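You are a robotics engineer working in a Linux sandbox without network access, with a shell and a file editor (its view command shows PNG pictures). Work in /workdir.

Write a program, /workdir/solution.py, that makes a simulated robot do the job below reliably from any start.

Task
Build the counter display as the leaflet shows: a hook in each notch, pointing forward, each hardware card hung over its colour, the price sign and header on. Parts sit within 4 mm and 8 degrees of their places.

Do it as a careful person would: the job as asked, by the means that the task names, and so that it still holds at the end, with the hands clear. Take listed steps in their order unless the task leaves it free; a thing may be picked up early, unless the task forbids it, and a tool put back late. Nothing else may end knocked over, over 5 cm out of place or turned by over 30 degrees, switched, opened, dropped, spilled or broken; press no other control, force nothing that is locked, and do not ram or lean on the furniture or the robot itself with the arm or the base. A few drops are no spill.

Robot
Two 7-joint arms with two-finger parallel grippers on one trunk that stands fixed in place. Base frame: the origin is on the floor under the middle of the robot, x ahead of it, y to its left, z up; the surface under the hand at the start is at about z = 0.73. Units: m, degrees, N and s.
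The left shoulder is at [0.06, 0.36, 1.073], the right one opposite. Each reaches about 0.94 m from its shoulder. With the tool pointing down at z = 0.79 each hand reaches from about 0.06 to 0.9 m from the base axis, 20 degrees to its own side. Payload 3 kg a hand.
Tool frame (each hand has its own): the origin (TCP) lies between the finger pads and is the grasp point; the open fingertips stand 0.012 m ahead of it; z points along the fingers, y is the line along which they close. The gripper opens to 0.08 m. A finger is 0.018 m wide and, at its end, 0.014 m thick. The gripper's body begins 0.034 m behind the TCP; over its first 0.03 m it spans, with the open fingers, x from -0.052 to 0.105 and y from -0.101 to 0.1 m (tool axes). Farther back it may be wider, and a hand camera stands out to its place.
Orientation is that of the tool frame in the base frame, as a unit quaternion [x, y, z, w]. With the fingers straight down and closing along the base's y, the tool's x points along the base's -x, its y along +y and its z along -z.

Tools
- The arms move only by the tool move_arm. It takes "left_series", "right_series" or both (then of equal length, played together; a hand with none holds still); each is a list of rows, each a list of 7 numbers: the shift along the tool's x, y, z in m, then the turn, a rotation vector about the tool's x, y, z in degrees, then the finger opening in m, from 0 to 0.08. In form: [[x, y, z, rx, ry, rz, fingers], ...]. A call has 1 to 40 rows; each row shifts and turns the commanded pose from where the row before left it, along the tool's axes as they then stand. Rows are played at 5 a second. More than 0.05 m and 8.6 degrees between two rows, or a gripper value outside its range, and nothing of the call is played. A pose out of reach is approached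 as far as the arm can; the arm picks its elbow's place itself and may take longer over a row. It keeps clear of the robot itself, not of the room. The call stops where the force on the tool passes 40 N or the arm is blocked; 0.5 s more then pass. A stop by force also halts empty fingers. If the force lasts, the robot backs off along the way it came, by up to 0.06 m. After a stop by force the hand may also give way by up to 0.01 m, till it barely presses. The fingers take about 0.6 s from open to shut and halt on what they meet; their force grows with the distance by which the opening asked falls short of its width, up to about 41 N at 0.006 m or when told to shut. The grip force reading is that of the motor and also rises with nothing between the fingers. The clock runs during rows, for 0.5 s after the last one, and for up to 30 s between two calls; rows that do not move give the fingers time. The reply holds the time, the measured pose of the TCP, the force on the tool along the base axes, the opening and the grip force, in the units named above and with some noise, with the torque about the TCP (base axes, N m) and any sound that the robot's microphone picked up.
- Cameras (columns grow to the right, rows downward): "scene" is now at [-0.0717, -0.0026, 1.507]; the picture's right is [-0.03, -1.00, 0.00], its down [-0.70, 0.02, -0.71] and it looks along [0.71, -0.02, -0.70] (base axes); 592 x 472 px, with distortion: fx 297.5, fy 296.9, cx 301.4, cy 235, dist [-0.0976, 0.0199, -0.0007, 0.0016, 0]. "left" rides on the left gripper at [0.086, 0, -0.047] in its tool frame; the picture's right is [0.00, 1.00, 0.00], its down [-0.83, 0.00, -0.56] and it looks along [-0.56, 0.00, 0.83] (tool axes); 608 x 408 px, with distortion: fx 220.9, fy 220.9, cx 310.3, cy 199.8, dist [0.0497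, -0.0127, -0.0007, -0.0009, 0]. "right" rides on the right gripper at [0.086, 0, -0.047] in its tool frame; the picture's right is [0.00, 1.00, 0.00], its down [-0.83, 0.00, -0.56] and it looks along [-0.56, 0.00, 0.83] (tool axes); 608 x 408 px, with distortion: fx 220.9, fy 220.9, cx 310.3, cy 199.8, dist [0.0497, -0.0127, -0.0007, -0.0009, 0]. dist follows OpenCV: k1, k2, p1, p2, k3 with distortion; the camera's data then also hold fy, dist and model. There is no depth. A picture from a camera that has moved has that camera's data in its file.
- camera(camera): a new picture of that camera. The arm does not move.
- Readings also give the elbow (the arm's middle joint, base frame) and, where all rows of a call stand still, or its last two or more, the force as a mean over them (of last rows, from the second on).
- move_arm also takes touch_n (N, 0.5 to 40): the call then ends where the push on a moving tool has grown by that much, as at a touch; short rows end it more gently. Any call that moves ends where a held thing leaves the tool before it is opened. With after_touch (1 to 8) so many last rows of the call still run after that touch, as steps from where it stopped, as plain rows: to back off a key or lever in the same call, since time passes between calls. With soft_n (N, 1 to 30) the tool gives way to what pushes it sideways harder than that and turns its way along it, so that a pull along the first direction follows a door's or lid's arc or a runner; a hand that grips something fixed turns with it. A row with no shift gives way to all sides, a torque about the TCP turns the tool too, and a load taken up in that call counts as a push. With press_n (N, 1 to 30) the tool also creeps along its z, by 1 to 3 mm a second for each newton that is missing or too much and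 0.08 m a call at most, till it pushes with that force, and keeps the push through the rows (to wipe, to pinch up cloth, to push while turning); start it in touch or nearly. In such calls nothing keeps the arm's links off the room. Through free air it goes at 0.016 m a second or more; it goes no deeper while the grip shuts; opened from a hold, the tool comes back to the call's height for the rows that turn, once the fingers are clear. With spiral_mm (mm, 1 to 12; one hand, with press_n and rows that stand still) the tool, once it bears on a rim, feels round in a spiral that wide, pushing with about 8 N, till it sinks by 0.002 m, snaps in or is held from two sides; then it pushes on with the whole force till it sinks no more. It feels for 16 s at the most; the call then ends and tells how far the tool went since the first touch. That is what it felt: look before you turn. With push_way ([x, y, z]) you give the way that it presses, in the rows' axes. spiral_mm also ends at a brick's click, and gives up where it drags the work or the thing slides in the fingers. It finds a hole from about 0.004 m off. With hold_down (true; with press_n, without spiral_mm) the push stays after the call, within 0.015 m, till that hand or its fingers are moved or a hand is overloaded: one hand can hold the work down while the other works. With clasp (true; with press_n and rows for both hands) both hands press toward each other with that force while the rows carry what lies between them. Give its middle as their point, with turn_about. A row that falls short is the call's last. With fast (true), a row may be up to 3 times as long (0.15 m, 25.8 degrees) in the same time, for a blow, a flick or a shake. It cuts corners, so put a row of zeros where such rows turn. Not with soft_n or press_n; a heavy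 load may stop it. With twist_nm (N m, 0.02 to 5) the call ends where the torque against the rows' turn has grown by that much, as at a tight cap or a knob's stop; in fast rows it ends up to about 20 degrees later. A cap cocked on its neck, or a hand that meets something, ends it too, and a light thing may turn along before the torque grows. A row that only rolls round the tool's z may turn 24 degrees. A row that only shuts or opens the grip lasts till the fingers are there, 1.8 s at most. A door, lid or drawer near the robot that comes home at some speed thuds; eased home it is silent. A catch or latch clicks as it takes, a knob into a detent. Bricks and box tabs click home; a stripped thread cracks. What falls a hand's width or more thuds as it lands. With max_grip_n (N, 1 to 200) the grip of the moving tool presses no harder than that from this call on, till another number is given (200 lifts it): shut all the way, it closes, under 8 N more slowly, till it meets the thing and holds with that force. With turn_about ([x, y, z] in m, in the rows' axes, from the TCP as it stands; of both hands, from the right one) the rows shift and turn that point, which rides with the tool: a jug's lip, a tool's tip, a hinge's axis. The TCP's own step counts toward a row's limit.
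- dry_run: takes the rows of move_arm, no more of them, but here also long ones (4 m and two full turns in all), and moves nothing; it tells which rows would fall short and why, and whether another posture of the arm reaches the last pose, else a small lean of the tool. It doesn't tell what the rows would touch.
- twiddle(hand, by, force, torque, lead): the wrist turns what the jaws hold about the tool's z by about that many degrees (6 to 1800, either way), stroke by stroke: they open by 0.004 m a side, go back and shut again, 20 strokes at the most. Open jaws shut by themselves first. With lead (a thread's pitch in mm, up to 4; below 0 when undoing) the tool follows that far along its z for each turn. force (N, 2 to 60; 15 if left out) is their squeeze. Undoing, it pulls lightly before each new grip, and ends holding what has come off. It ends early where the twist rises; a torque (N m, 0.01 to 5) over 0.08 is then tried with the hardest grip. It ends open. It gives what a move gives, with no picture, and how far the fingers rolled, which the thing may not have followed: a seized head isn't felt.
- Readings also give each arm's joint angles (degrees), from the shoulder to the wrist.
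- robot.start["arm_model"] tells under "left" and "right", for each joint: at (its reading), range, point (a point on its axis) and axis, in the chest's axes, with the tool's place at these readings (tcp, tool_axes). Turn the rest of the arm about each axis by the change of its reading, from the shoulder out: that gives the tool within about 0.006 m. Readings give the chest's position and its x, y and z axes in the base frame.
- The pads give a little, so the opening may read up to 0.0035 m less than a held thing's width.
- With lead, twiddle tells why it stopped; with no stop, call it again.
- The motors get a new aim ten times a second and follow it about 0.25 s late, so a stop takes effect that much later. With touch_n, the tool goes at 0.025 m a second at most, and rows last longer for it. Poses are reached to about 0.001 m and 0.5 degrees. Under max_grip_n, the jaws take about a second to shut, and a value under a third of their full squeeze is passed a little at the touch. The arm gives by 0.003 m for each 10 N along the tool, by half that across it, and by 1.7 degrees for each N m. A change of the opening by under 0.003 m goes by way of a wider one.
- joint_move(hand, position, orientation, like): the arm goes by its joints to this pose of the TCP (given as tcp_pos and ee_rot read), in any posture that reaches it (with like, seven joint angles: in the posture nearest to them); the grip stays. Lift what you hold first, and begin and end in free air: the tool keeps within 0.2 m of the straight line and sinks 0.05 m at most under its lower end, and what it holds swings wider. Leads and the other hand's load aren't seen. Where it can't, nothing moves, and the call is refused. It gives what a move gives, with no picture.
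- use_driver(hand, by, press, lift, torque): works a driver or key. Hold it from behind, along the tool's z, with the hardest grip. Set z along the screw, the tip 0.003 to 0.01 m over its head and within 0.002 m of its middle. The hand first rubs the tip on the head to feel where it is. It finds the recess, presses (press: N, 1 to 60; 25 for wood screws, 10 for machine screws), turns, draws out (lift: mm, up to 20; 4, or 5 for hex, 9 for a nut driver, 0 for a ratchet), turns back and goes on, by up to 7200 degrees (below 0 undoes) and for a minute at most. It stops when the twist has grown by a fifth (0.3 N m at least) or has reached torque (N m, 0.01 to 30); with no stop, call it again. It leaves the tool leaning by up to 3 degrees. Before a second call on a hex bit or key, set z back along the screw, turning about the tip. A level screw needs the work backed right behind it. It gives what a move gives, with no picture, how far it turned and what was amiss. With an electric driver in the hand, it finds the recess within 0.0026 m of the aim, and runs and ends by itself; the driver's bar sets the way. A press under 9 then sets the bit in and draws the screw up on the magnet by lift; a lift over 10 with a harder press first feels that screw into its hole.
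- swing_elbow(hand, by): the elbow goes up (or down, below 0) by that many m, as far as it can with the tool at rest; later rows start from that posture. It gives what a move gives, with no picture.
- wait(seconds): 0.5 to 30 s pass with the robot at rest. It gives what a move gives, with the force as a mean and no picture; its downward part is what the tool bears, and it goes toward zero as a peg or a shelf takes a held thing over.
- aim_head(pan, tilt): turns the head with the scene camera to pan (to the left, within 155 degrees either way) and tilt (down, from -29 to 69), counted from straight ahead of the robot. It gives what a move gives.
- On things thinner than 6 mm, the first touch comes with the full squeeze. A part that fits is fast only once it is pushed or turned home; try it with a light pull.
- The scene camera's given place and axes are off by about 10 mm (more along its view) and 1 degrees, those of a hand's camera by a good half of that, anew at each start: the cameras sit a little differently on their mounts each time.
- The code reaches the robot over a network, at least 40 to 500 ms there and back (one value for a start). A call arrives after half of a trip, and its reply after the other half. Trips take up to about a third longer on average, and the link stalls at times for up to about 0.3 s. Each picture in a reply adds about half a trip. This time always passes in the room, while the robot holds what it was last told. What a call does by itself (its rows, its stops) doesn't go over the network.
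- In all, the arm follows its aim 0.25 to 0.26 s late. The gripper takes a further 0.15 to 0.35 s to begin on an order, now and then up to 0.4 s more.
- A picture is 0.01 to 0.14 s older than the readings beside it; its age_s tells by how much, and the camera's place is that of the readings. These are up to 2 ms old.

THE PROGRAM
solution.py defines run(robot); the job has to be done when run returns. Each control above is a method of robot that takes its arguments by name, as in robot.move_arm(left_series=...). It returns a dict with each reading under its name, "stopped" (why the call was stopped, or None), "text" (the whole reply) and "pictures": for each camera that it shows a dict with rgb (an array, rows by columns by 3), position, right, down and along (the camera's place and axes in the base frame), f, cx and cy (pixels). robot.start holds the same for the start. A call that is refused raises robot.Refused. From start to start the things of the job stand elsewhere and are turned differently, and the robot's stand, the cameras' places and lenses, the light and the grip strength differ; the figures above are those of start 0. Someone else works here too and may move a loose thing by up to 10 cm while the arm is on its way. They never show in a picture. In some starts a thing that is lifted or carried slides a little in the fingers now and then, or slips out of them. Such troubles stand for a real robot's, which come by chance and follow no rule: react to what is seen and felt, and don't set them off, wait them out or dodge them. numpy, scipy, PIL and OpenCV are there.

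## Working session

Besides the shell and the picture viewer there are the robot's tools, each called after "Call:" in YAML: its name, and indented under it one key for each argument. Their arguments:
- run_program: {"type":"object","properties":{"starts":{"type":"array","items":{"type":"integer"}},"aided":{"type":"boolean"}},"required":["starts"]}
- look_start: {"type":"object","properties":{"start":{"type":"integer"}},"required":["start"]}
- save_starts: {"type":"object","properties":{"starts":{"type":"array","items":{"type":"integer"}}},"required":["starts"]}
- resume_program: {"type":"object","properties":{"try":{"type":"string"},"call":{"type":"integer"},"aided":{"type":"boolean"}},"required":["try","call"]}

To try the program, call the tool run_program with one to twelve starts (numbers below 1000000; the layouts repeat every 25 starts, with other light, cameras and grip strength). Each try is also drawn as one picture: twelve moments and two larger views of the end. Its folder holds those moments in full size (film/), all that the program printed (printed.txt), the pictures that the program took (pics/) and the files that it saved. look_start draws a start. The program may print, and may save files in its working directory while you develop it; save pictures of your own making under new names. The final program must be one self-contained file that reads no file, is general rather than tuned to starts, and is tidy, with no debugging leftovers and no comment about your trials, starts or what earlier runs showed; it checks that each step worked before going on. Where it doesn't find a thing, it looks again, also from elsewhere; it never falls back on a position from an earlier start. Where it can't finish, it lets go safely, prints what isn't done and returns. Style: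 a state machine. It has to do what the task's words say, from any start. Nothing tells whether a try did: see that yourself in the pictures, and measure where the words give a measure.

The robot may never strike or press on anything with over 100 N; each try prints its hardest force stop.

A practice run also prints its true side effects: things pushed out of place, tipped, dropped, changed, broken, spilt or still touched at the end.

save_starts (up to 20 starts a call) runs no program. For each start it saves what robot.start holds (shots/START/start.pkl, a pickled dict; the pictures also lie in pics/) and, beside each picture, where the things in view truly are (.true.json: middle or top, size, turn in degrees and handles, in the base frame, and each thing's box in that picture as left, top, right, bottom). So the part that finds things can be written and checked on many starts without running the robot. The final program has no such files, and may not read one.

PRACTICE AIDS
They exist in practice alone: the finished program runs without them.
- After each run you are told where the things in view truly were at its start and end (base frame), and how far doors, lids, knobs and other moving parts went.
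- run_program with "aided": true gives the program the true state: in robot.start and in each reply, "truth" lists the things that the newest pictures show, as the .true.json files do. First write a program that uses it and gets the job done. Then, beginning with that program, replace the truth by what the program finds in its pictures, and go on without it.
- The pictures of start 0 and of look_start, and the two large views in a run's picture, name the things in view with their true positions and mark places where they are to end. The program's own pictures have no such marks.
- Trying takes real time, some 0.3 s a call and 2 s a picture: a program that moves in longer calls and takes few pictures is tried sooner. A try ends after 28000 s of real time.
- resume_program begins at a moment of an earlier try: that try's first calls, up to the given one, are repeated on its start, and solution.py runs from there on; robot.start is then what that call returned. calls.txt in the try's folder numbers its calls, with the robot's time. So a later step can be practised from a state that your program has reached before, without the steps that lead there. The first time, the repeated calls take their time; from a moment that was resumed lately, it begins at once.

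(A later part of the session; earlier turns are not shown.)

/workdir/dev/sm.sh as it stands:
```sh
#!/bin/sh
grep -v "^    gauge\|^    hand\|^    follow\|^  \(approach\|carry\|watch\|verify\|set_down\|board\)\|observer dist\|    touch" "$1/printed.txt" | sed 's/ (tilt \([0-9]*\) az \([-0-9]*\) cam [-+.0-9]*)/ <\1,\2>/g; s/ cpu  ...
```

```bash
cd /workdir; cat dev/opts.json; for s in 152 170 154; do echo == $s; sh dev/sm.sh runs/025_start$s | cut -c1-220 | head -60; done
```

```text
{"troubles":14,"seconds":3600,
"drag":{"170":["card","hook"],"152":["hook","card"]},
"drop":{"153":["hook",0,[70,0,0],"watch",1],"154":["hook",0,[-25,10,0],"watch",2],"155":["card",0,[0,0,0],"align",1],"156":["card",15,[10,0,0],"watch",3],"157":["hook",20,[15,0,0],"watch",3],"158":["card",0,[-10,0,0],"watch",0]}}
== 152
  survey #0 t=0
    search hook 14 views trust 1.0 g/a 3.3 a 1754 e 0.54/822 d 0.8 [159 376  21] err [ 0.  -0.2  2.3] (yaw -66.0 tilt 30)
TEST DRAG hook [159 376  21] tilt 60 az -60 cam +0.9 [[-35.   0. -10.]]
  drag #55 t=121
TEST DRAG red card [121 -19  23] tilt 25 az 30 cam -0.4 [[  0.  35. -10.]]
  drag #70 t=165
LEG right post: red card[128  15  21] w46 right <12,34> -> [-45. 225.   7.] <30,30> real 307
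LEG right post: post[100 240  96] w18 right <45,0> -> right post <45,-0> real 349
LEG left post: post[ 99 320  96] w18 left <45,-2> -> left post <45,-0> real 424
LEG price sign: price sign[-100 -300   21] w4 right <15,90> -> price sign <15,90> real 505
LEG crossbar: crossbar[-36 -98  18] w14 right <17,91> -> crossbar <15,90> real 566
  RE-ROUTE crossbar: crossbar[ 85  -2 247] w14 right <17,90> -> crossbar <13,90> real 603
  true_up #260 t=472
LEG hook over green: hook[-134  293   12] w21 right <0,45> -> hook over green <1,35> real 671
   ! call 280 move_arm stopped in row 13 (right hand): the held thing left the tool; the commanded pose is now the measured []
lift: the hook has slipped out of the right hand
  recover #280 t=511
  search #281 t=514
LEG hook over green: hook[-151  281    8] w21 right <60,30> -> hook over green <30,89> real 711
  RE-ROUTE hook over green: hook[-149  280   60] w21 right <70,29> -> [-150.  300.    8.] <51,-0> real 745
LEG hook over green: hook[-150  300   12] w21 right <59,-0> -> hook over green <30,89> real 766
  RE-ROUTE hook over green: hook[ 57 -95 228] w21 right <26,88> -> [-135. -200.   12.] <34,31> real 803
LEG hook over green: hook[-133 -199   13] w21 right <29,28> -> hook over green <30,89> real 827
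LEG hook over blue: hook[-105  404   12] w16 left <0,52> -> [-120.  300.   12.] <0,-151> real 914
LEG hook over blue: hook[-120  300   12] w21 right <15,-30> -> hook over blue <15,88> real 962
LEG hook over yellow: hook[ 26 292  12] w16 left <30,-57> -> hook over yellow <30,-0> real 1045
LEG hook over red: hook[159 375  20] w3~ left <14,28> -> [-90. 350.  12.] <45,-90> real 1110
    NO OBSERVER
carry: the hook has slipped out of the left hand
  recover #516 t=880
  search #517 t=884
    search hook 3 views trust 1.0 g/a 3.3 a 1984 e 0.54/705 d 1.1 [159 375  21] err [ 0.3 -0.8  1.9] (yaw -60.0 tilt 30)
LEG hook over red: hook[159 375  21] w3~ left <14,33> -> [-120.  300.   12.] <45,-0> real 1168
    NO OBSERVER
  RE-ROUTE hook over red: hook[140 366  48] w3~~ left <28,-153> -> [ 15. 350.  40.] <4,168> real 1194
LEG hook over red: hook[ 15 347  40] w3~ left <75,33> -> [-135.  325.    8.] <15,90> real 1254
LEG hook over red: hook[-134  324    8] w21 right <60,3> -> hook over red <30,89> real 1287
LEG hook over red: hook[-138  325    8] w21 right <60,1> -> hook over red <30,89> real 1296
LEG red card: red card[-45 224   7] w46 right <0,92> -> red card <90,-1> real 1365
LEG yellow card: yellow card[ -60 -417    8] w46 right <15,-100> -> yellow card <75,2> real 1458
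LEG blue card: blue card[-155 -326    7] w46 right <15,82> -> blue card <75,-0> real 1537
LEG green card: green card[   3 -318   13] w46 right <24,19> -> green card <60,1> real 1612
  inspect #805 t=1332
LEG header: header[-125    0   33] w6 right <45,90> -> header <45,90> real 1757
  true_up #852 t=1409
  finish #859 t=1420
The display is built.
end t=1428 real 1855 cpu 179 mem 376 calls 861 pics 264 troubles 2
== 170
  survey #0 t=0
TEST DRAG yellow card [ 176 -373    7] tilt 25 az 0 cam +0.0 [[-35.    0.1 -10. ]]
  drag #56 t=110
TEST DRAG hook [-123  366   12] tilt 20 az -105 cam +0.0 [[-35.    0.1 -10. ]]
  drag #69 t=143
LEG right post: post[100 240  96] w12 left <60,-0> -> right post <60,-0> real 278
LEG left post: hook[150 254  12] w16~~ left <15,-47> -> [-135.  150.   12.] <10,-60> real 399
LEG left post: post[100 320  96] w18 left <45,-0> -> left post <45,-0> real 457
LEG price sign: price sign[-100 -300   21] w4 right <15,90> -> price sign <15,92> real 512
LEG crossbar: crossbar[-61   0  21] w24 left <30,-91> -> crossbar <30,-90> real 574
  RE-ROUTE crossbar: crossbar[ 84  -1 245] w24 left <30,-90> -> crossbar <26,-91> real 660
  true_up #306 t=476
LEG hook over green: hook[-135  149   12] w21 right <15,30> -> hook over green <15,87> real 713
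LEG hook over blue: hook[-189   87    3] w21 right <15,-167> -> hook over blue <15,87> real 774
LEG hook over yellow: hook[-123  366   12] w21 left <30,-69> -> hook over yellow <30,-90> real 847
LEG hook over red: hook[-133  290   12] w21 left <15,67> -> hook over red <15,-89> real 909
LEG red card: red card[ -96 -371    7] w46 right <15,22> -> red card <75,1> real 976
LEG yellow card: yellow card[ 161 -375    8] w46 right <15,36> -> yellow card <75,0> real 1060
the yellow card sits badly and is taken again
LEG yellow card: yellow card[ 47  35 135] w46 right <60,-1> -> yellow card <60,-0> real 1142
LEG blue card: blue card[  45 -222    8] w31~ right <15,64> -> [-105.  150.    7.] <15,30> real 1266
   ! call 636 joint_move stopped (right hand): the held thing left the tool; the commanded pose is now the measured one ['heard: thud']
carry: the blue card has slipped out of the right hand
  recover #636 t=935
  search #637 t=937
LEG blue card: blue card[  31 -242   10] w31 right <12,62> -> blue card <75,-0> real 1308
LEG green card: green card[ -45 -201    7] w46 right <15,-170> -> green card <75,1> real 1375
  inspect #730 t=1064
LEG header: header[-157 -130   33] w6 right <60,89> -> header <60,90> real 1477
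  true_up #772 t=1122
  finish #779 t=1133
The display is built.
end t=1140 real 1566 cpu 147 mem 376 calls 781 pics 258 troubles 1
== 154
  survey #0 t=0
LEG right post: red card[ 134 -217    8] w44 right <15,35> -> [-105. -400.    7.] <15,90> real 267
LEG right post: post[ 99 320  96] w18 left <60,-91> -> right post <60,-0> real 316
  RE-ROUTE right post: post[ 99 322 145] w18 left <60,-92> -> left post <60,0> real 359
LEG right post: hook[209 328   2] w21~~ left <40,-52> -> [ 45. 400.  12.] <40,-90> real 433
LEG right post: post[ 84 150 113] w18 right <60,1> -> right post <60,90> real 501
LEG left post: post[100 240  96] w18 left <45,-0> -> left post <45,-0> real 589
LEG price sign: price sign[-100 -300   21] w4 right <15,90> -> price sign <15,91> real 658
LEG crossbar: crossbar[ -57 -111   19] w14 right <3,120> -> crossbar <0,-90> real 848
  true_up #367 t=671
LEG hook over green: hook[-165  233   12] w21 right <0,53> -> hook over green <0,-167> real 947
LEG hook over blue: hook[  2 267  12] w16 left <0,95> -> [-120.  225.   12.] <0,166> real 1031
LEG hook over blue: hook[-120  225   12] w21 right <15,-28> -> hook over blue <15,90> real 1090
LEG hook over yellow: hook[ 45 400  12] w21 left <30,90> -> hook over yellow <30,-90> real 1184
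TEST DROP
   ! call 503 move_arm  ['heard: thud']
watch: the hook has slipped out of the left hand
  recover #503 t=910
  search #504 t=913
LEG hook over yellow: hook[  9 203  12] w16 left <15,174> -> hook over yellow <15,0> real 1254
    search hook 3 views none lost 
  search #525 t=957
search: the right arm finds no free way
  recover #525 t=957
  search #525 t=957
  survey #525 t=957
    search hook 14 views trust 1.4 g/a 3.5 a 2630 e 0.60/1166 d 0.5 [-50 230  12] err [-0.2  0.9  1.6] (yaw 78.0 tilt 0)
LEG hook over yellow: hook[-50 230  12] w21 left <30,77> -> hook over yellow <30,-90> real 1360
LEG hook over red: hook[17 44 29] w3~~ right <42,-18> -> [-105.  200.   12.] <40,-0> real 1449
lift: the hook has slipped out of the right hand
  recover #613 t=1126
  search #614 t=1131
    search hook 3 views trust 1.2 g/a 3.8 a 1801 e 0.56/618 d 0.8 [16 45 28] err [-0.2  1.   1.4] (yaw -96.0 tilt 0)
LEG hook over red: hook[16 45 28] w3~~ right <41,-18> -> [-105.  200.   12.] <40,-0> real 1497
lift: the hook has slipped out of the right hand
  recover #639 t=1174
  search #640 t=1179
    search hook 3 views trust 1.2 g/a 3.7 a 1869 e 0.57/632 d 0.8 [16 46 28] err [-0.6  0.6  1.5] (yaw -92.0 tilt 0)
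LEG hook over red: hook[16 46 28] w3~~ right <40,-15> -> [-105.  200.   12.] <40,-0> real 1549
lift: the hook has slipped out of the right hand
  recover #665 t=1222
  search #666 t=1227
    search hook 3 views trust 1.1 g/a 3.9 a 1845 e 0.56/627 d 0.8 [16 46 28] err [-0.7  0.6  1.8] (yaw -92.0 tilt 0)
LEG hook over red: header[-127  -32   33] w6 left <0,77> -> [ -0. 200.  33.] <0,166> real 1598
LEG hook over red: hook[16 46 28] w3~ right <29,-2> -> [-135.  -25.   12.] <30,60> real 1657
lift: the hook has slipped out of the right hand
  recover #717 t=1318
  search #718 t=1322
    search hook 3 views trust 1.2 g/a 3.7 a 1939 e 0.57/753 d 0.8 [16 46 28] err [-0.6  0.8  1.2] (yaw -92.0 tilt 0)
LEG hook over red: hook[16 46 28] w3~ left <31,-3> -> [-135.   25.   12.] <30,-60> real 1715
  RE-ROUTE hook over red: hook[18 45 51] w3~~ left <19,177> -> [-120.    0.   12.] <79,1> real 1752
carry: the hook has slipped out of the left hand
  recover #757 t=1397
  search #758 t=1402
    search hook 3 views trust 1.8 g/a 4.9 a 1195 e 0.67/420 d 1.4 [16 45 29] err [-0.2  0.4  2.2] (yaw -92.0 tilt 0)
LEG hook over red: hook[16 45 29] w3~ left <29,-2> -> [-135.   25.   12.] <30,-60> real 1809
  RE-ROUTE hook over red: hook[22 46 50] w3~~ left <20,176> -> [-120.    0.   15.] <80,-0> real 1845
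carry: the hook has slipped out of the left hand
  recover #798 t=1482
  search #799 t=1487
```

```bash
cd /workdir; sh dev/sm.sh runs/025_start154 | cut -c1-220 | tail -n +61;  for s in 153 155 ; do echo == $s; sh dev/sm.sh runs/025_start$s | cut -c1-200 | head -70; done
```

```text
    search hook 3 views trust 1.7 g/a 4.9 a 1205 e 0.65/459 d 1.3 [17 45 29] err [-0.   0.2  2.2] (yaw -92.0 tilt 0)
LEG hook over red: hook[17 45 29] w3~~ left <55,6> -> [-120.    0.   12.] <55,-0> real 1894
  RE-ROUTE hook over red: hook[16 43 58] w3~~ left <22,37> -> [-90.   0.  35.] <55,9> real 1932
carry: the hook has slipped out of the left hand
  recover #834 t=1559
  search #835 t=1564
    search hook 3 views trust 1.1 g/a 4.6 a 2818 e 0.55/774 d 0.8 [18 45 28] err [1.8 0.1 1.2] (yaw -92.0 tilt 0)
LEG hook over red: hook[ 56  33 178] w21 left <26,-87> -> [-150. -125.   12.] <30,-0> real 1978
LEG hook over yellow: hook[18 45 28] w3~~ left <34,14> -> [-150.   25.   12.] <30,-90> real 2049
LEG hook over yellow: hook[-152 -126   12] w21 left <30,0> -> hook over yellow <30,-90> real 2103
  RE-ROUTE hook over yellow: hook[ 57  34 227] w21 left <30,-89> -> hook over yellow <27,-90> real 2191
LEG hook over red: hook[-149   27   12] w21 left <15,180> -> hook over red <15,-90> real 2244
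LEG red card: red card[-105 -400    7] w46 right <15,179> -> red card <75,-1> real 2352
LEG yellow card: yellow card[  65 -299   11] w31 right <13,95> -> yellow card <75,0> real 2433
LEG blue card: blue card[  85 -450    5] w46 right <16,92> -> blue card <90,-1> real 2522
LEG green card: green card[-183 -297    4] w46 right <3,115> -> green card <75,1> real 2631
  inspect #1161 t=2145
LEG header: header[  1 201  33] w6 right <60,0> -> header <60,90> real 2746
  true_up #1211 t=2235
  finish #1218 t=2248
The display is built.
end t=2257 real 2886 cpu 255 mem 379 calls 1220 pics 353 troubles 9
== 153
  survey #0 t=0
    search green card 14 views trust 1.1 g/a 2.3 a 6171 e 0.45/1476 d 0.6 [ 168 -394    8] err [-0.9 -0.7  1.9] (yaw 155.0 tilt 90)
    search hook 14 views trust 0.2 g/a 1.6 a 2725 e 0.40/1296 d 0.8 [-207  201    5] err [ 2.9 -0.9  8.1] (yaw -39.0 tilt 90)
LEG right post: yellow card[ 142 -246    8] w46 right <15,-69> -> [  30. -225.    7.] <15,-90> real 249
LEG right post: post[100 240  96] w12 left <60,-1> -> right post <60,-0> real 290
  RE-ROUTE right post: post[ 97 240 145] w12 left <60,0> -> left post <59,-0> real 326
LEG right post: post[ 83 150 114] w18 right <45,3> -> right post <45,-0> real 380
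LEG left post: post[100 320  96] w18 left <45,-0> -> left post <45,-90> real 449
LEG price sign: price sign[-100 -300   21] w4 right <15,90> -> price sign <15,89> real 519
LEG crossbar: crossbar[-61   0  21] w24 left <45,-91> -> crossbar <45,-90> real 584
   ! call 251 move_arm stopped in row 12 (left hand): the held thing left the tool; the commanded pose is now the measured  []
lift: the crossbar has slipped out of the left hand
  recover #251 t=416
  search #252 t=419
LEG crossbar: crossbar[-62   1  21] w24 right <45,89> -> crossbar <45,90> real 616
  true_up #291 t=481
LEG hook over green: hook[ 40 327  12] w16 left <0,91> -> [-120.  250.   12.] <0,-175> real 703
LEG hook over green: hook[-120  251   12] w21 right <15,30> -> hook over green <15,92> real 746
the hook sits badly and is taken again
LEG hook over green: hook[  56 -103  178] w21 right <22,86> -> hook over green <15,90> real 824
LEG hook over blue: hook[-61 509   2] w16 left <30,8> -> hook over blue <30,-1> real 903
TEST DROP
   ! call 422 move_arm  ['heard: thud']
watch: the hook has slipped out of the left hand
  recover #422 t=682
  search #423 t=685
LEG hook over blue: hook[  56 -102  177] w21 right <18,79> -> [ -60. -175.   12.] <15,-30> real 959
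LEG hook over green: crossbar[ 85   0 179] w20 left <90,15> -> [ -0. 400.  12.] <15,-0> real 1012
LEG crossbar: hook[178 -33  12] w16~~ right <32,-17> -> [-120.  300.   12.] <30,90> real 1067
LEG crossbar: hook[177 -34  15] w16~ right <29,-1> -> [-150.  275.   12.] <30,90> real 1085
LEG crossbar: crossbar[  1 400  12] w20 left <15,-0> -> crossbar <90,15> real 1131
  true_up #552 t=918
LEG hook over green: hook[ -59 -176   14] w21 right <14,-30> -> hook over green <15,90> real 1228
LEG hook over blue: hook[161 506   2] w16 left <15,-11> -> [-60. 225.  12.] <15,90> real 1296
    NO OBSERVER
LEG hook over blue: hook[-61 229  12] w21 right <15,-0> -> hook over blue <15,89> real 1355
   ! call 637 move_arm stopped in row 11 (right hand): the held thing left the tool; the commanded pose is now the measured []
lift: the hook has slipped out of the right hand
  recover #637 t=1060
  search #638 t=1062
    search hook 3 views trust 1.2 g/a 3.8 a 1880 e 0.56/741 d 0.5 [-70 230  12] err [-0.8 -0.4  1.1] (yaw -179.0 tilt 0)
LEG hook over blue: hook[-70 230  12] w21 right <15,1> -> hook over blue <15,89> real 1394
   ! call 656 move_arm stopped in row 11 (right hand): the held thing left the tool; the commanded pose is now the measured []
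lift: the hook has slipped out of the right hand
  recover #656 t=1098
  search #657 t=1100
    search hook 3 views trust 0.9 g/a 3.3 a 1811 e 0.52/720 d 0.5 [-80 237  12] err [-1.4 -0.8  1.1] (yaw 175.0 tilt 0)
    search hook 5 views trust 0.9 g/a 3.6 a 4499 e 0.51/1480 d 0.4 [-80 237  12] err [-1.2 -0.8  1.5] (yaw 175.0 tilt 0)
LEG hook over blue: hook[-80 237  12] w16 left <30,-95> -> hook over blue <30,-1> real 1446
  RE-ROUTE hook over blue: hook[-78 238  61] w16 left <30,-95> -> [-75. 250.  12.] <30,-60> real 1471
LEG hook over blue: hook[-76 252  12] w16 left <30,-60> -> hook over blue <30,-1> real 1491
LEG hook over yellow: hook[-210  202   -1] w21 left <60,9> -> hook over yellow <30,-89> real 1567
LEG hook over red: hook[-151  277   12] w21 left <75,0> -> [-150.  275.    8.] <15,180> real 1684
LEG hook over red: hook[-151  275   11] w21 left <61,-1> -> hook over red <30,-89> real 1745
LEG red card: red card[-175 -341    7] w46 right <7,-84> -> red card <75,-1> real 1830
LEG yellow card: yellow card[  29 -226    8] w46 right <15,89> -> yellow card <75,0> real 1908
LEG blue card: blue card[ -61 -300    8] w44 right <0,-69> -> [-105. -400.    7.] <0,-175> real 1992
LEG blue card: blue card[-107 -401    8] w46 right <15,0> -> blue card <75,-1> real 2039
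LEG green card: green card[ 168 -393    7] w44~ right <45,-24> -> [-105. -400.    7.] <45,90> real 2118
    NO OBSERVER
LEG green card: green card[-107 -401    8] w46 right <30,-0> -> green card <60,1> real 2165
  inspect #1055 t=1730
LEG header: header[-126   -1   33] w6 right <60,90> -> header <60,90> real 2260
  true_up #1095 t=1794
  finish #1102 t=1806
The display is built.
end t=1813 real 2351 cpu 238 mem 375 calls 1104 pics 323 troubles 4
== 155
  survey #0 t=0
    search price sign 14 views trust 1.2 g/a 1.3 a 2120 e 0.61/854 d 1.0 [-102  113   29] err [ -1.4 413.   10.6] (yaw -90.0 tilt 0)
    search hook 14 views trust 0.9 g/a 3.8 a 1998 e 0.52/926 d 0.8 [161 314  21] err [  94.3 -120.9   11.4] (yaw 84.0 tilt 0)
    search hook 20 views trust 0.9 g/a 3.7 a 3274 e 0.52/1102 d 0.6 [161 314  20] err [-0.1  1.   1.6] (yaw -36.0 tilt 30)
LEG right post: red card[  98 -190   33] w31 right <42,81> -> [-120. -150.    7.] <0,175> real 289
LEG right post: post[ 99 240  96] w12 left <60,-1> -> right post <60,-0> real 388
  RE-ROUTE right post: post[  85 -149  176] w12 left <60,-0> -> right post <60,-0> real 467
  RE-ROUTE right post: post[  81 -148  176] w12 left <58,0> -> right post <60,-0> real 490
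LEG left post: post[ 99 320  96] w18 left <45,-1> -> left post <45,-0> real 551
LEG price sign: header[-100  118   33] w6 left <15,90> -> [ -0. 200.  33.] <15,-0> real 628
LEG price sign: price sign[-102  113   30] w4 right <16,56> -> price sign <15,89> real 718
    search price sign 3 views none lost 
  search #246 t=490
    search price sign 3 views none lost 
  search #254 t=505
  survey #254 t=505
    search price sign 14 views trust 0.6 g/a 0.2 a 3915 e 0.63/885 d 0.7 [-101 -300   21] err [-0.9  0.6  1.4] (yaw -90.0 tilt 0)
    search price sign 16 views trust 1.1 g/a 0.8 a 5685 e 0.70/1032 d 0.4 [-100 -300   21] err [-0.   0.6  1.4] (yaw -90.0 tilt 0)
LEG price sign: price sign[-100 -300   21] w4 right <15,90> -> price sign <15,89> real 827
LEG crossbar: crossbar[-60   0  20] w14 right <30,89> -> crossbar <30,90> real 890
  true_up #360 t=680
LEG hook over green: hook[-96 379  12] w16 left <0,105> -> [-120.    0.   12.] <0,175> real 979
LEG hook over green: hook[-120   -1   12] w21 right <15,92> -> hook over green <15,90> real 1033
LEG hook over blue: hook[ 67 435  12] w16 left <0,115> -> [-150.   75.   12.] <0,175> real 1106
LEG hook over blue: hook[-150   76   12] w21 right <30,0> -> hook over blue <30,90> real 1158
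LEG hook over yellow: hook[-196  237   -2] w21 left <60,-7> -> hook over yellow <30,-90> real 1243
LEG hook over red: hook[161 314  20] w3~ left <17,54> -> [-105.  350.   12.] <45,-30> real 1326
    NO OBSERVER
carry: the hook has slipped out of the left hand
  recover #560 t=1017
  search #561 t=1021
    search hook 3 views trust 0.3 g/a 2.9 a 971 e 0.44/385 d 1.8 [158 315  20] err [-3.3  1.8  1.5] (yaw -35.0 tilt 30)
    search hook 5 views trust 1.1 g/a 3.6 a 3569 e 0.54/1006 d 0.6 [161 313  20] err [-0.4  0.3  1.8] (yaw -35.0 tilt 30)
LEG hook over red: hook[161 313  20] w3~ left <16,54> -> [-105.  300.   12.] <45,-30> real 1407
    NO OBSERVER
lift: the hook has slipped out of the left hand
  recover #588 t=1074
  search #589 t=1078
    search hook 3 views none lost 
  search #595 t=1086
  survey #595 t=1086
    search hook 14 views trust 1.1 g/a 3.8 a 2161 e 0.55/972 d 0.8 [161 315  21] err [0.3 1.6 2.8] (yaw -36.0 tilt 30)
LEG hook over red: hook[161 315  21] w3~ left <15,51> -> [-120.  -25.   12.] <45,30> real 1507
    NO OBSERVER
lift: the hook has slipped out of the left hand
  recover #641 t=1170
  search #642 t=1174
    search hook 3 views none lost 
  search #648 t=1183
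  survey #648 t=1183
    search hook 14 views trust 0.9 g/a 3.5 a 2141 e 0.52/910 d 0.9 [161 314  21] err [0.3 0.7 2.1] (yaw -35.0 tilt 30)
    search hook 16 views trust 0.8 g/a 3.5 a 4646 e 0.50/1337 d 0.6 [161 314  21] err [0.2 0.9 2.5] (yaw -35.0 tilt 30)
LEG hook over red: hook[161 314  21] w16~~ left <22,-38> -> [-135.   25.   12.] <30,-60> real 1637
LEG hook over red: hook[-135   25   12] w21 left <15,-150> -> hook over red <15,-90> real 1691
LEG hook over red: hook[-132   27   13] w21 left <12,-151> -> hook over red <15,-90> real 1698
LEG red card: red card[-119 -152    7] w46 right <15,90> -> red card <75,-1> real 1796
LEG yellow card: yellow card[-184 -214    4] w46 right <27,49> -> yellow card <75,-1> real 1885
lift: the yellow card is caught on something
  recover #806 t=1460
LEG yellow card: yellow card[-186 -214    3] w31 left <21,14> -> yellow card <90,-1> real 1924
TEST DROP
   ! call 842 move_arm  ['heard: thud']
align: the yellow card has slipped out of the left hand
  recover #842 t=1518
  search #843 t=1521
    search yellow card 3 views trust 3.6 g/a 3.0 a 8715 e 0.85/1309 d 0.5 [-50  35   7] err [-0.1  0.7  1.8] (yaw 89.0 tilt 90)
LEG yellow card: yellow card[-50  35   7] w31 left <15,-1> -> yellow card <75,-0> real 2003
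the yellow card sits badly and is taken again
LEG yellow card: yellow card[ 46  33 135] w46 left <104,0> -> yellow card <105,-0> real 2097
LEG blue card: blue card[ -16 -159    7] w44 right <15,0> -> blue card <90,15> real 2192
```

```bash
cd /workdir; for s in 156 157 158 ; do echo == $s; sh dev/sm.sh runs/025_start$s | cut -c1-200 | head -70; done
```

```text
== 156
  survey #0 t=0
LEG right post: post[ 99 241  96] w18 right <45,-1> -> right post <45,-0> real 225
LEG left post: post[ 99 320  96] w18 left <45,-1> -> left post <45,-0> real 344
LEG price sign: hook[138 267  12] w3~~ left <25,-74> -> [-15. 250.  12.] <25,30> real 422
lift: the hook has slipped out of the left hand
  recover #163 t=330
  search #164 t=334
LEG price sign: hook[148 268  12] w16~~ left <36,-50> -> [-15. 250.  12.] <35,60> real 491
LEG price sign: price sign[-100 -300   21] w4 right <0,168> -> price sign <0,54> real 545
LEG crossbar: crossbar[-61   0  21] w24 right <30,91> -> crossbar <30,90> real 615
  true_up #271 t=519
LEG hook over green: hook[-15 249  12] w16 right <30,60> -> hook over green <30,-0> real 703
LEG hook over blue: hook[-94 429  12] w16 left <0,-81> -> [-90. 250.  12.] <0,-159> real 780
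LEG hook over blue: hook[-90 249  12] w21 right <15,-60> -> hook over blue <15,88> real 821
LEG hook over yellow: hook[-108  530    2] w16 left <30,-111> -> hook over yellow <30,0> real 917
  RE-ROUTE hook over yellow: hook[ 54  34 225] w16 left <31,0> -> hook over yellow <29,-0> real 958
LEG hook over red: hook[112 380  12] w21 left <45,-41> -> [-30. 275.  12.] <45,30> real 1022
LEG hook over red: hook[-30 275  12] w21 right <30,30> -> hook over red <30,90> real 1072
LEG red card: red card[ -80 -232    7] w46 right <15,6> -> red card <75,-0> real 1154
LEG yellow card: yellow card[  44 -241    8] w31 right <15,63> -> yellow card <75,-0> real 1255
the yellow card sits badly and is taken again
LEG yellow card: yellow card[ 48  34 135] w46 right <60,-2> -> yellow card <60,-0> real 1379
LEG blue card: blue card[ -34 -379   12] w46 right <10,170> -> blue card <75,-0> real 1465
LEG green card: green card[ 182 -340    4] w44~ right <23,0> -> [-120.  275.    7.] <45,30> real 1552
LEG green card: green card[-119  275    8] w46 right <22,122> -> green card <60,-1> real 1604
LEG green card: green card[-119  275    8] w46 right <0,-112> -> green card <90,-1> real 1612
TEST DROP
   ! call 733 move_arm  ['heard: thud']
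watch: the green card has slipped out of the right hand
  recover #733 t=1322
  search #734 t=1325
LEG green card: green card[  24 -102   24] w46~~ right <20,32> -> [-120.  275.    7.] <20,120> real 1679
grip: the green card is not in the fingers as it should be: they stand at 31.2 mm
  recover #754 t=1362
LEG green card: green card[  0 -84  22] w31~ right <23,-0> -> [-105.  250.    7.] <0,-159> real 1746
LEG green card: green card[-106  249    8] w46 right <30,-0> -> green card <60,-1> real 1808
  inspect #835 t=1510
LEG header: header[-125    0   33] w6 right <30,90> -> header <30,90> real 1936
  true_up #883 t=1595
  finish #890 t=1609
The display is built.
end t=1618 real 2044 cpu 168 mem 379 calls 892 pics 262 troubles 3
== 157
  survey #0 t=0
LEG right post: post[ 99 240  96] w12 left <60,-0> -> right post <60,-0> real 229
LEG left post: post[ 99 320  96] w12 left <30,-1> -> left post <30,-0> real 319
LEG price sign: price sign[-101 -300   21] w4 right <15,96> -> price sign <15,90> real 405
LEG crossbar: crossbar[-61   0  21] w24 left <15,-95> -> crossbar <15,-90> real 485
  true_up #218 t=375
LEG hook over green: hook[-108  293   12] w21 right <30,8> -> hook over green <30,89> real 562
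LEG hook over blue: hook[-62 255  12] w21 right <30,7> -> hook over blue <30,90> real 667
LEG hook over yellow: hook[-11 401  12] w21 left <30,46> -> hook over yellow <30,-90> real 743
    search hook 1 views none lost 
  search #311 t=526
    search hook 3 views trust 1.2 g/a 3.8 a 2594 e 0.56/825 d 0.7 [ 38 413  20] err [ 0.4 -0.9  0.3] (yaw 0.0 tilt 30)
LEG hook over yellow: hook[ 38 413  20] w16 left <0,5> -> hook over yellow <30,-1> real 763
  RE-ROUTE hook over yellow: hook[ 38 414  69] w16 left <0,-135> -> [ 15. 300.  12.] <30,90> real 782
LEG hook over yellow: hook[ 15 302  12] w21 left <30,-0> -> hook over yellow <30,-90> real 796
LEG hook over red: hook[215 325   2] w16 left <45,-51> -> [ 15. 275.  12.] <45,-90> real 884
LEG hook over red: hook[ 15 276  11] w21 left <15,-0> -> hook over red <15,-90> real 920
TEST DROP
   ! call 427 move_arm  ['heard: thud']
watch: the hook has slipped out of the left hand
  recover #427 t=700
  search #428 t=702
NO ERRAND for hook over red
  survey #439 t=718
NO ERRAND for hook over red
  survey #472 t=781
  inspect #503 t=838
  finish #512 t=858
Not done: hook over red, red card, yellow card, blue card, green card, header
end t=862 real 1124 cpu 110 mem 379 calls 513 pics 171 troubles 1
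== 158
  survey #0 t=0
    search hook 14 views trust 1.2 g/a 3.2 a 1966 e 0.56/1001 d 0.6 [ 58 484   2] err [ 0.1 -0.2  0.7] (yaw -83.0 tilt 0)
LEG right post: yellow card[ 161 -148    7] w44~ right <15,-9> -> [  30. -250.    7.] <15,-0> real 227
  RE-ROUTE right post: yellow card[  29 -250   38] w44~~ right <8,-180> -> [-135.  250.    7.] <39,-0> real 276
LEG right post: post[100 240  96] w12 left <60,-0> -> right post <60,-0> real 319
  RE-ROUTE right post: post[  85 -150  180] w12 left <60,-0> -> right post <60,-0> real 373
  RE-ROUTE right post: post[  86 -149  172] w12 left <60,-0> -> right post <61,-0> real 389
LEG left post: post[100 320  96] w18 left <45,-0> -> left post <45,-0> real 438
LEG price sign: price sign[-100 -300   21] w4 right <15,90> -> price sign <15,90> real 505
LEG crossbar: crossbar[-79   2  21] w24 right <45,87> -> crossbar <45,90> real 566
  true_up #251 t=427
LEG hook over green: hook[-127  401   12] w21 left <0,131> -> [-75. 150.  12.] <0,-151> real 652
LEG hook over green: hook[-74 150  14] w21 right <14,1> -> hook over green <15,93> real 695
LEG hook over blue: hook[ 59 484   2] w16 left <30,7> -> hook over blue <30,-0> real 800
  RE-ROUTE hook over blue: hook[ 57 482  54] w16 left <29,7> -> [-60. 400.  12.] <32,30> real 822
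LEG hook over blue: hook[-58 401  12] w16 left <30,30> -> hook over blue <30,-0> real 837
LEG hook over yellow: hook[ 33 321  12] w21 left <30,8> -> hook over yellow <30,-90> real 901
LEG hook over red: hook[-51 233  12] w21 left <15,70> -> hook over red <15,-90> real 986
LEG red card: red card[ 179 -257    7] w31~ right <32,52> -> [ -60. -175.    7.] <45,90> real 1064
LEG red card: red card[ -59 -175    8] w46 right <15,-91> -> red card <75,2> real 1103
TEST DROP
   ! call 516 move_arm  ['heard: thud']
watch: the red card has slipped out of the right hand
  recover #516 t=836
  search #517 t=839
LEG red card: red card[-70  97   8] w31 right <15,1> -> red card <75,1> real 1154
LEG yellow card: yellow card[-131  250    8] w46 left <1,-156> -> yellow card <90,0> real 1225
LEG blue card: blue card[ 170 -332    8] w46 right <15,44> -> [-105. -400.    7.] <15,-180> real 1300
    NO OBSERVER
  RE-ROUTE blue card: blue card[ 170 -331   39] w46 right <7,-135> -> [-105.  275.    7.] <37,0> real 1328
LEG blue card: blue card[-108  274    8] w46 left <15,180> -> blue card <75,-1> real 1363
LEG green card: green card[-177 -190    6] w46 left <1,-178> -> green card <75,3> real 1434
  inspect #708 t=1132
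LEG header: header[-136   23   35] w6 right <60,90> -> header <60,90> real 1530
  true_up #753 t=1198
  finish #760 t=1209
The display is built.
end t=1217 real 1634 cpu 140 mem 378 calls 762 pics 235 troubles 1
```

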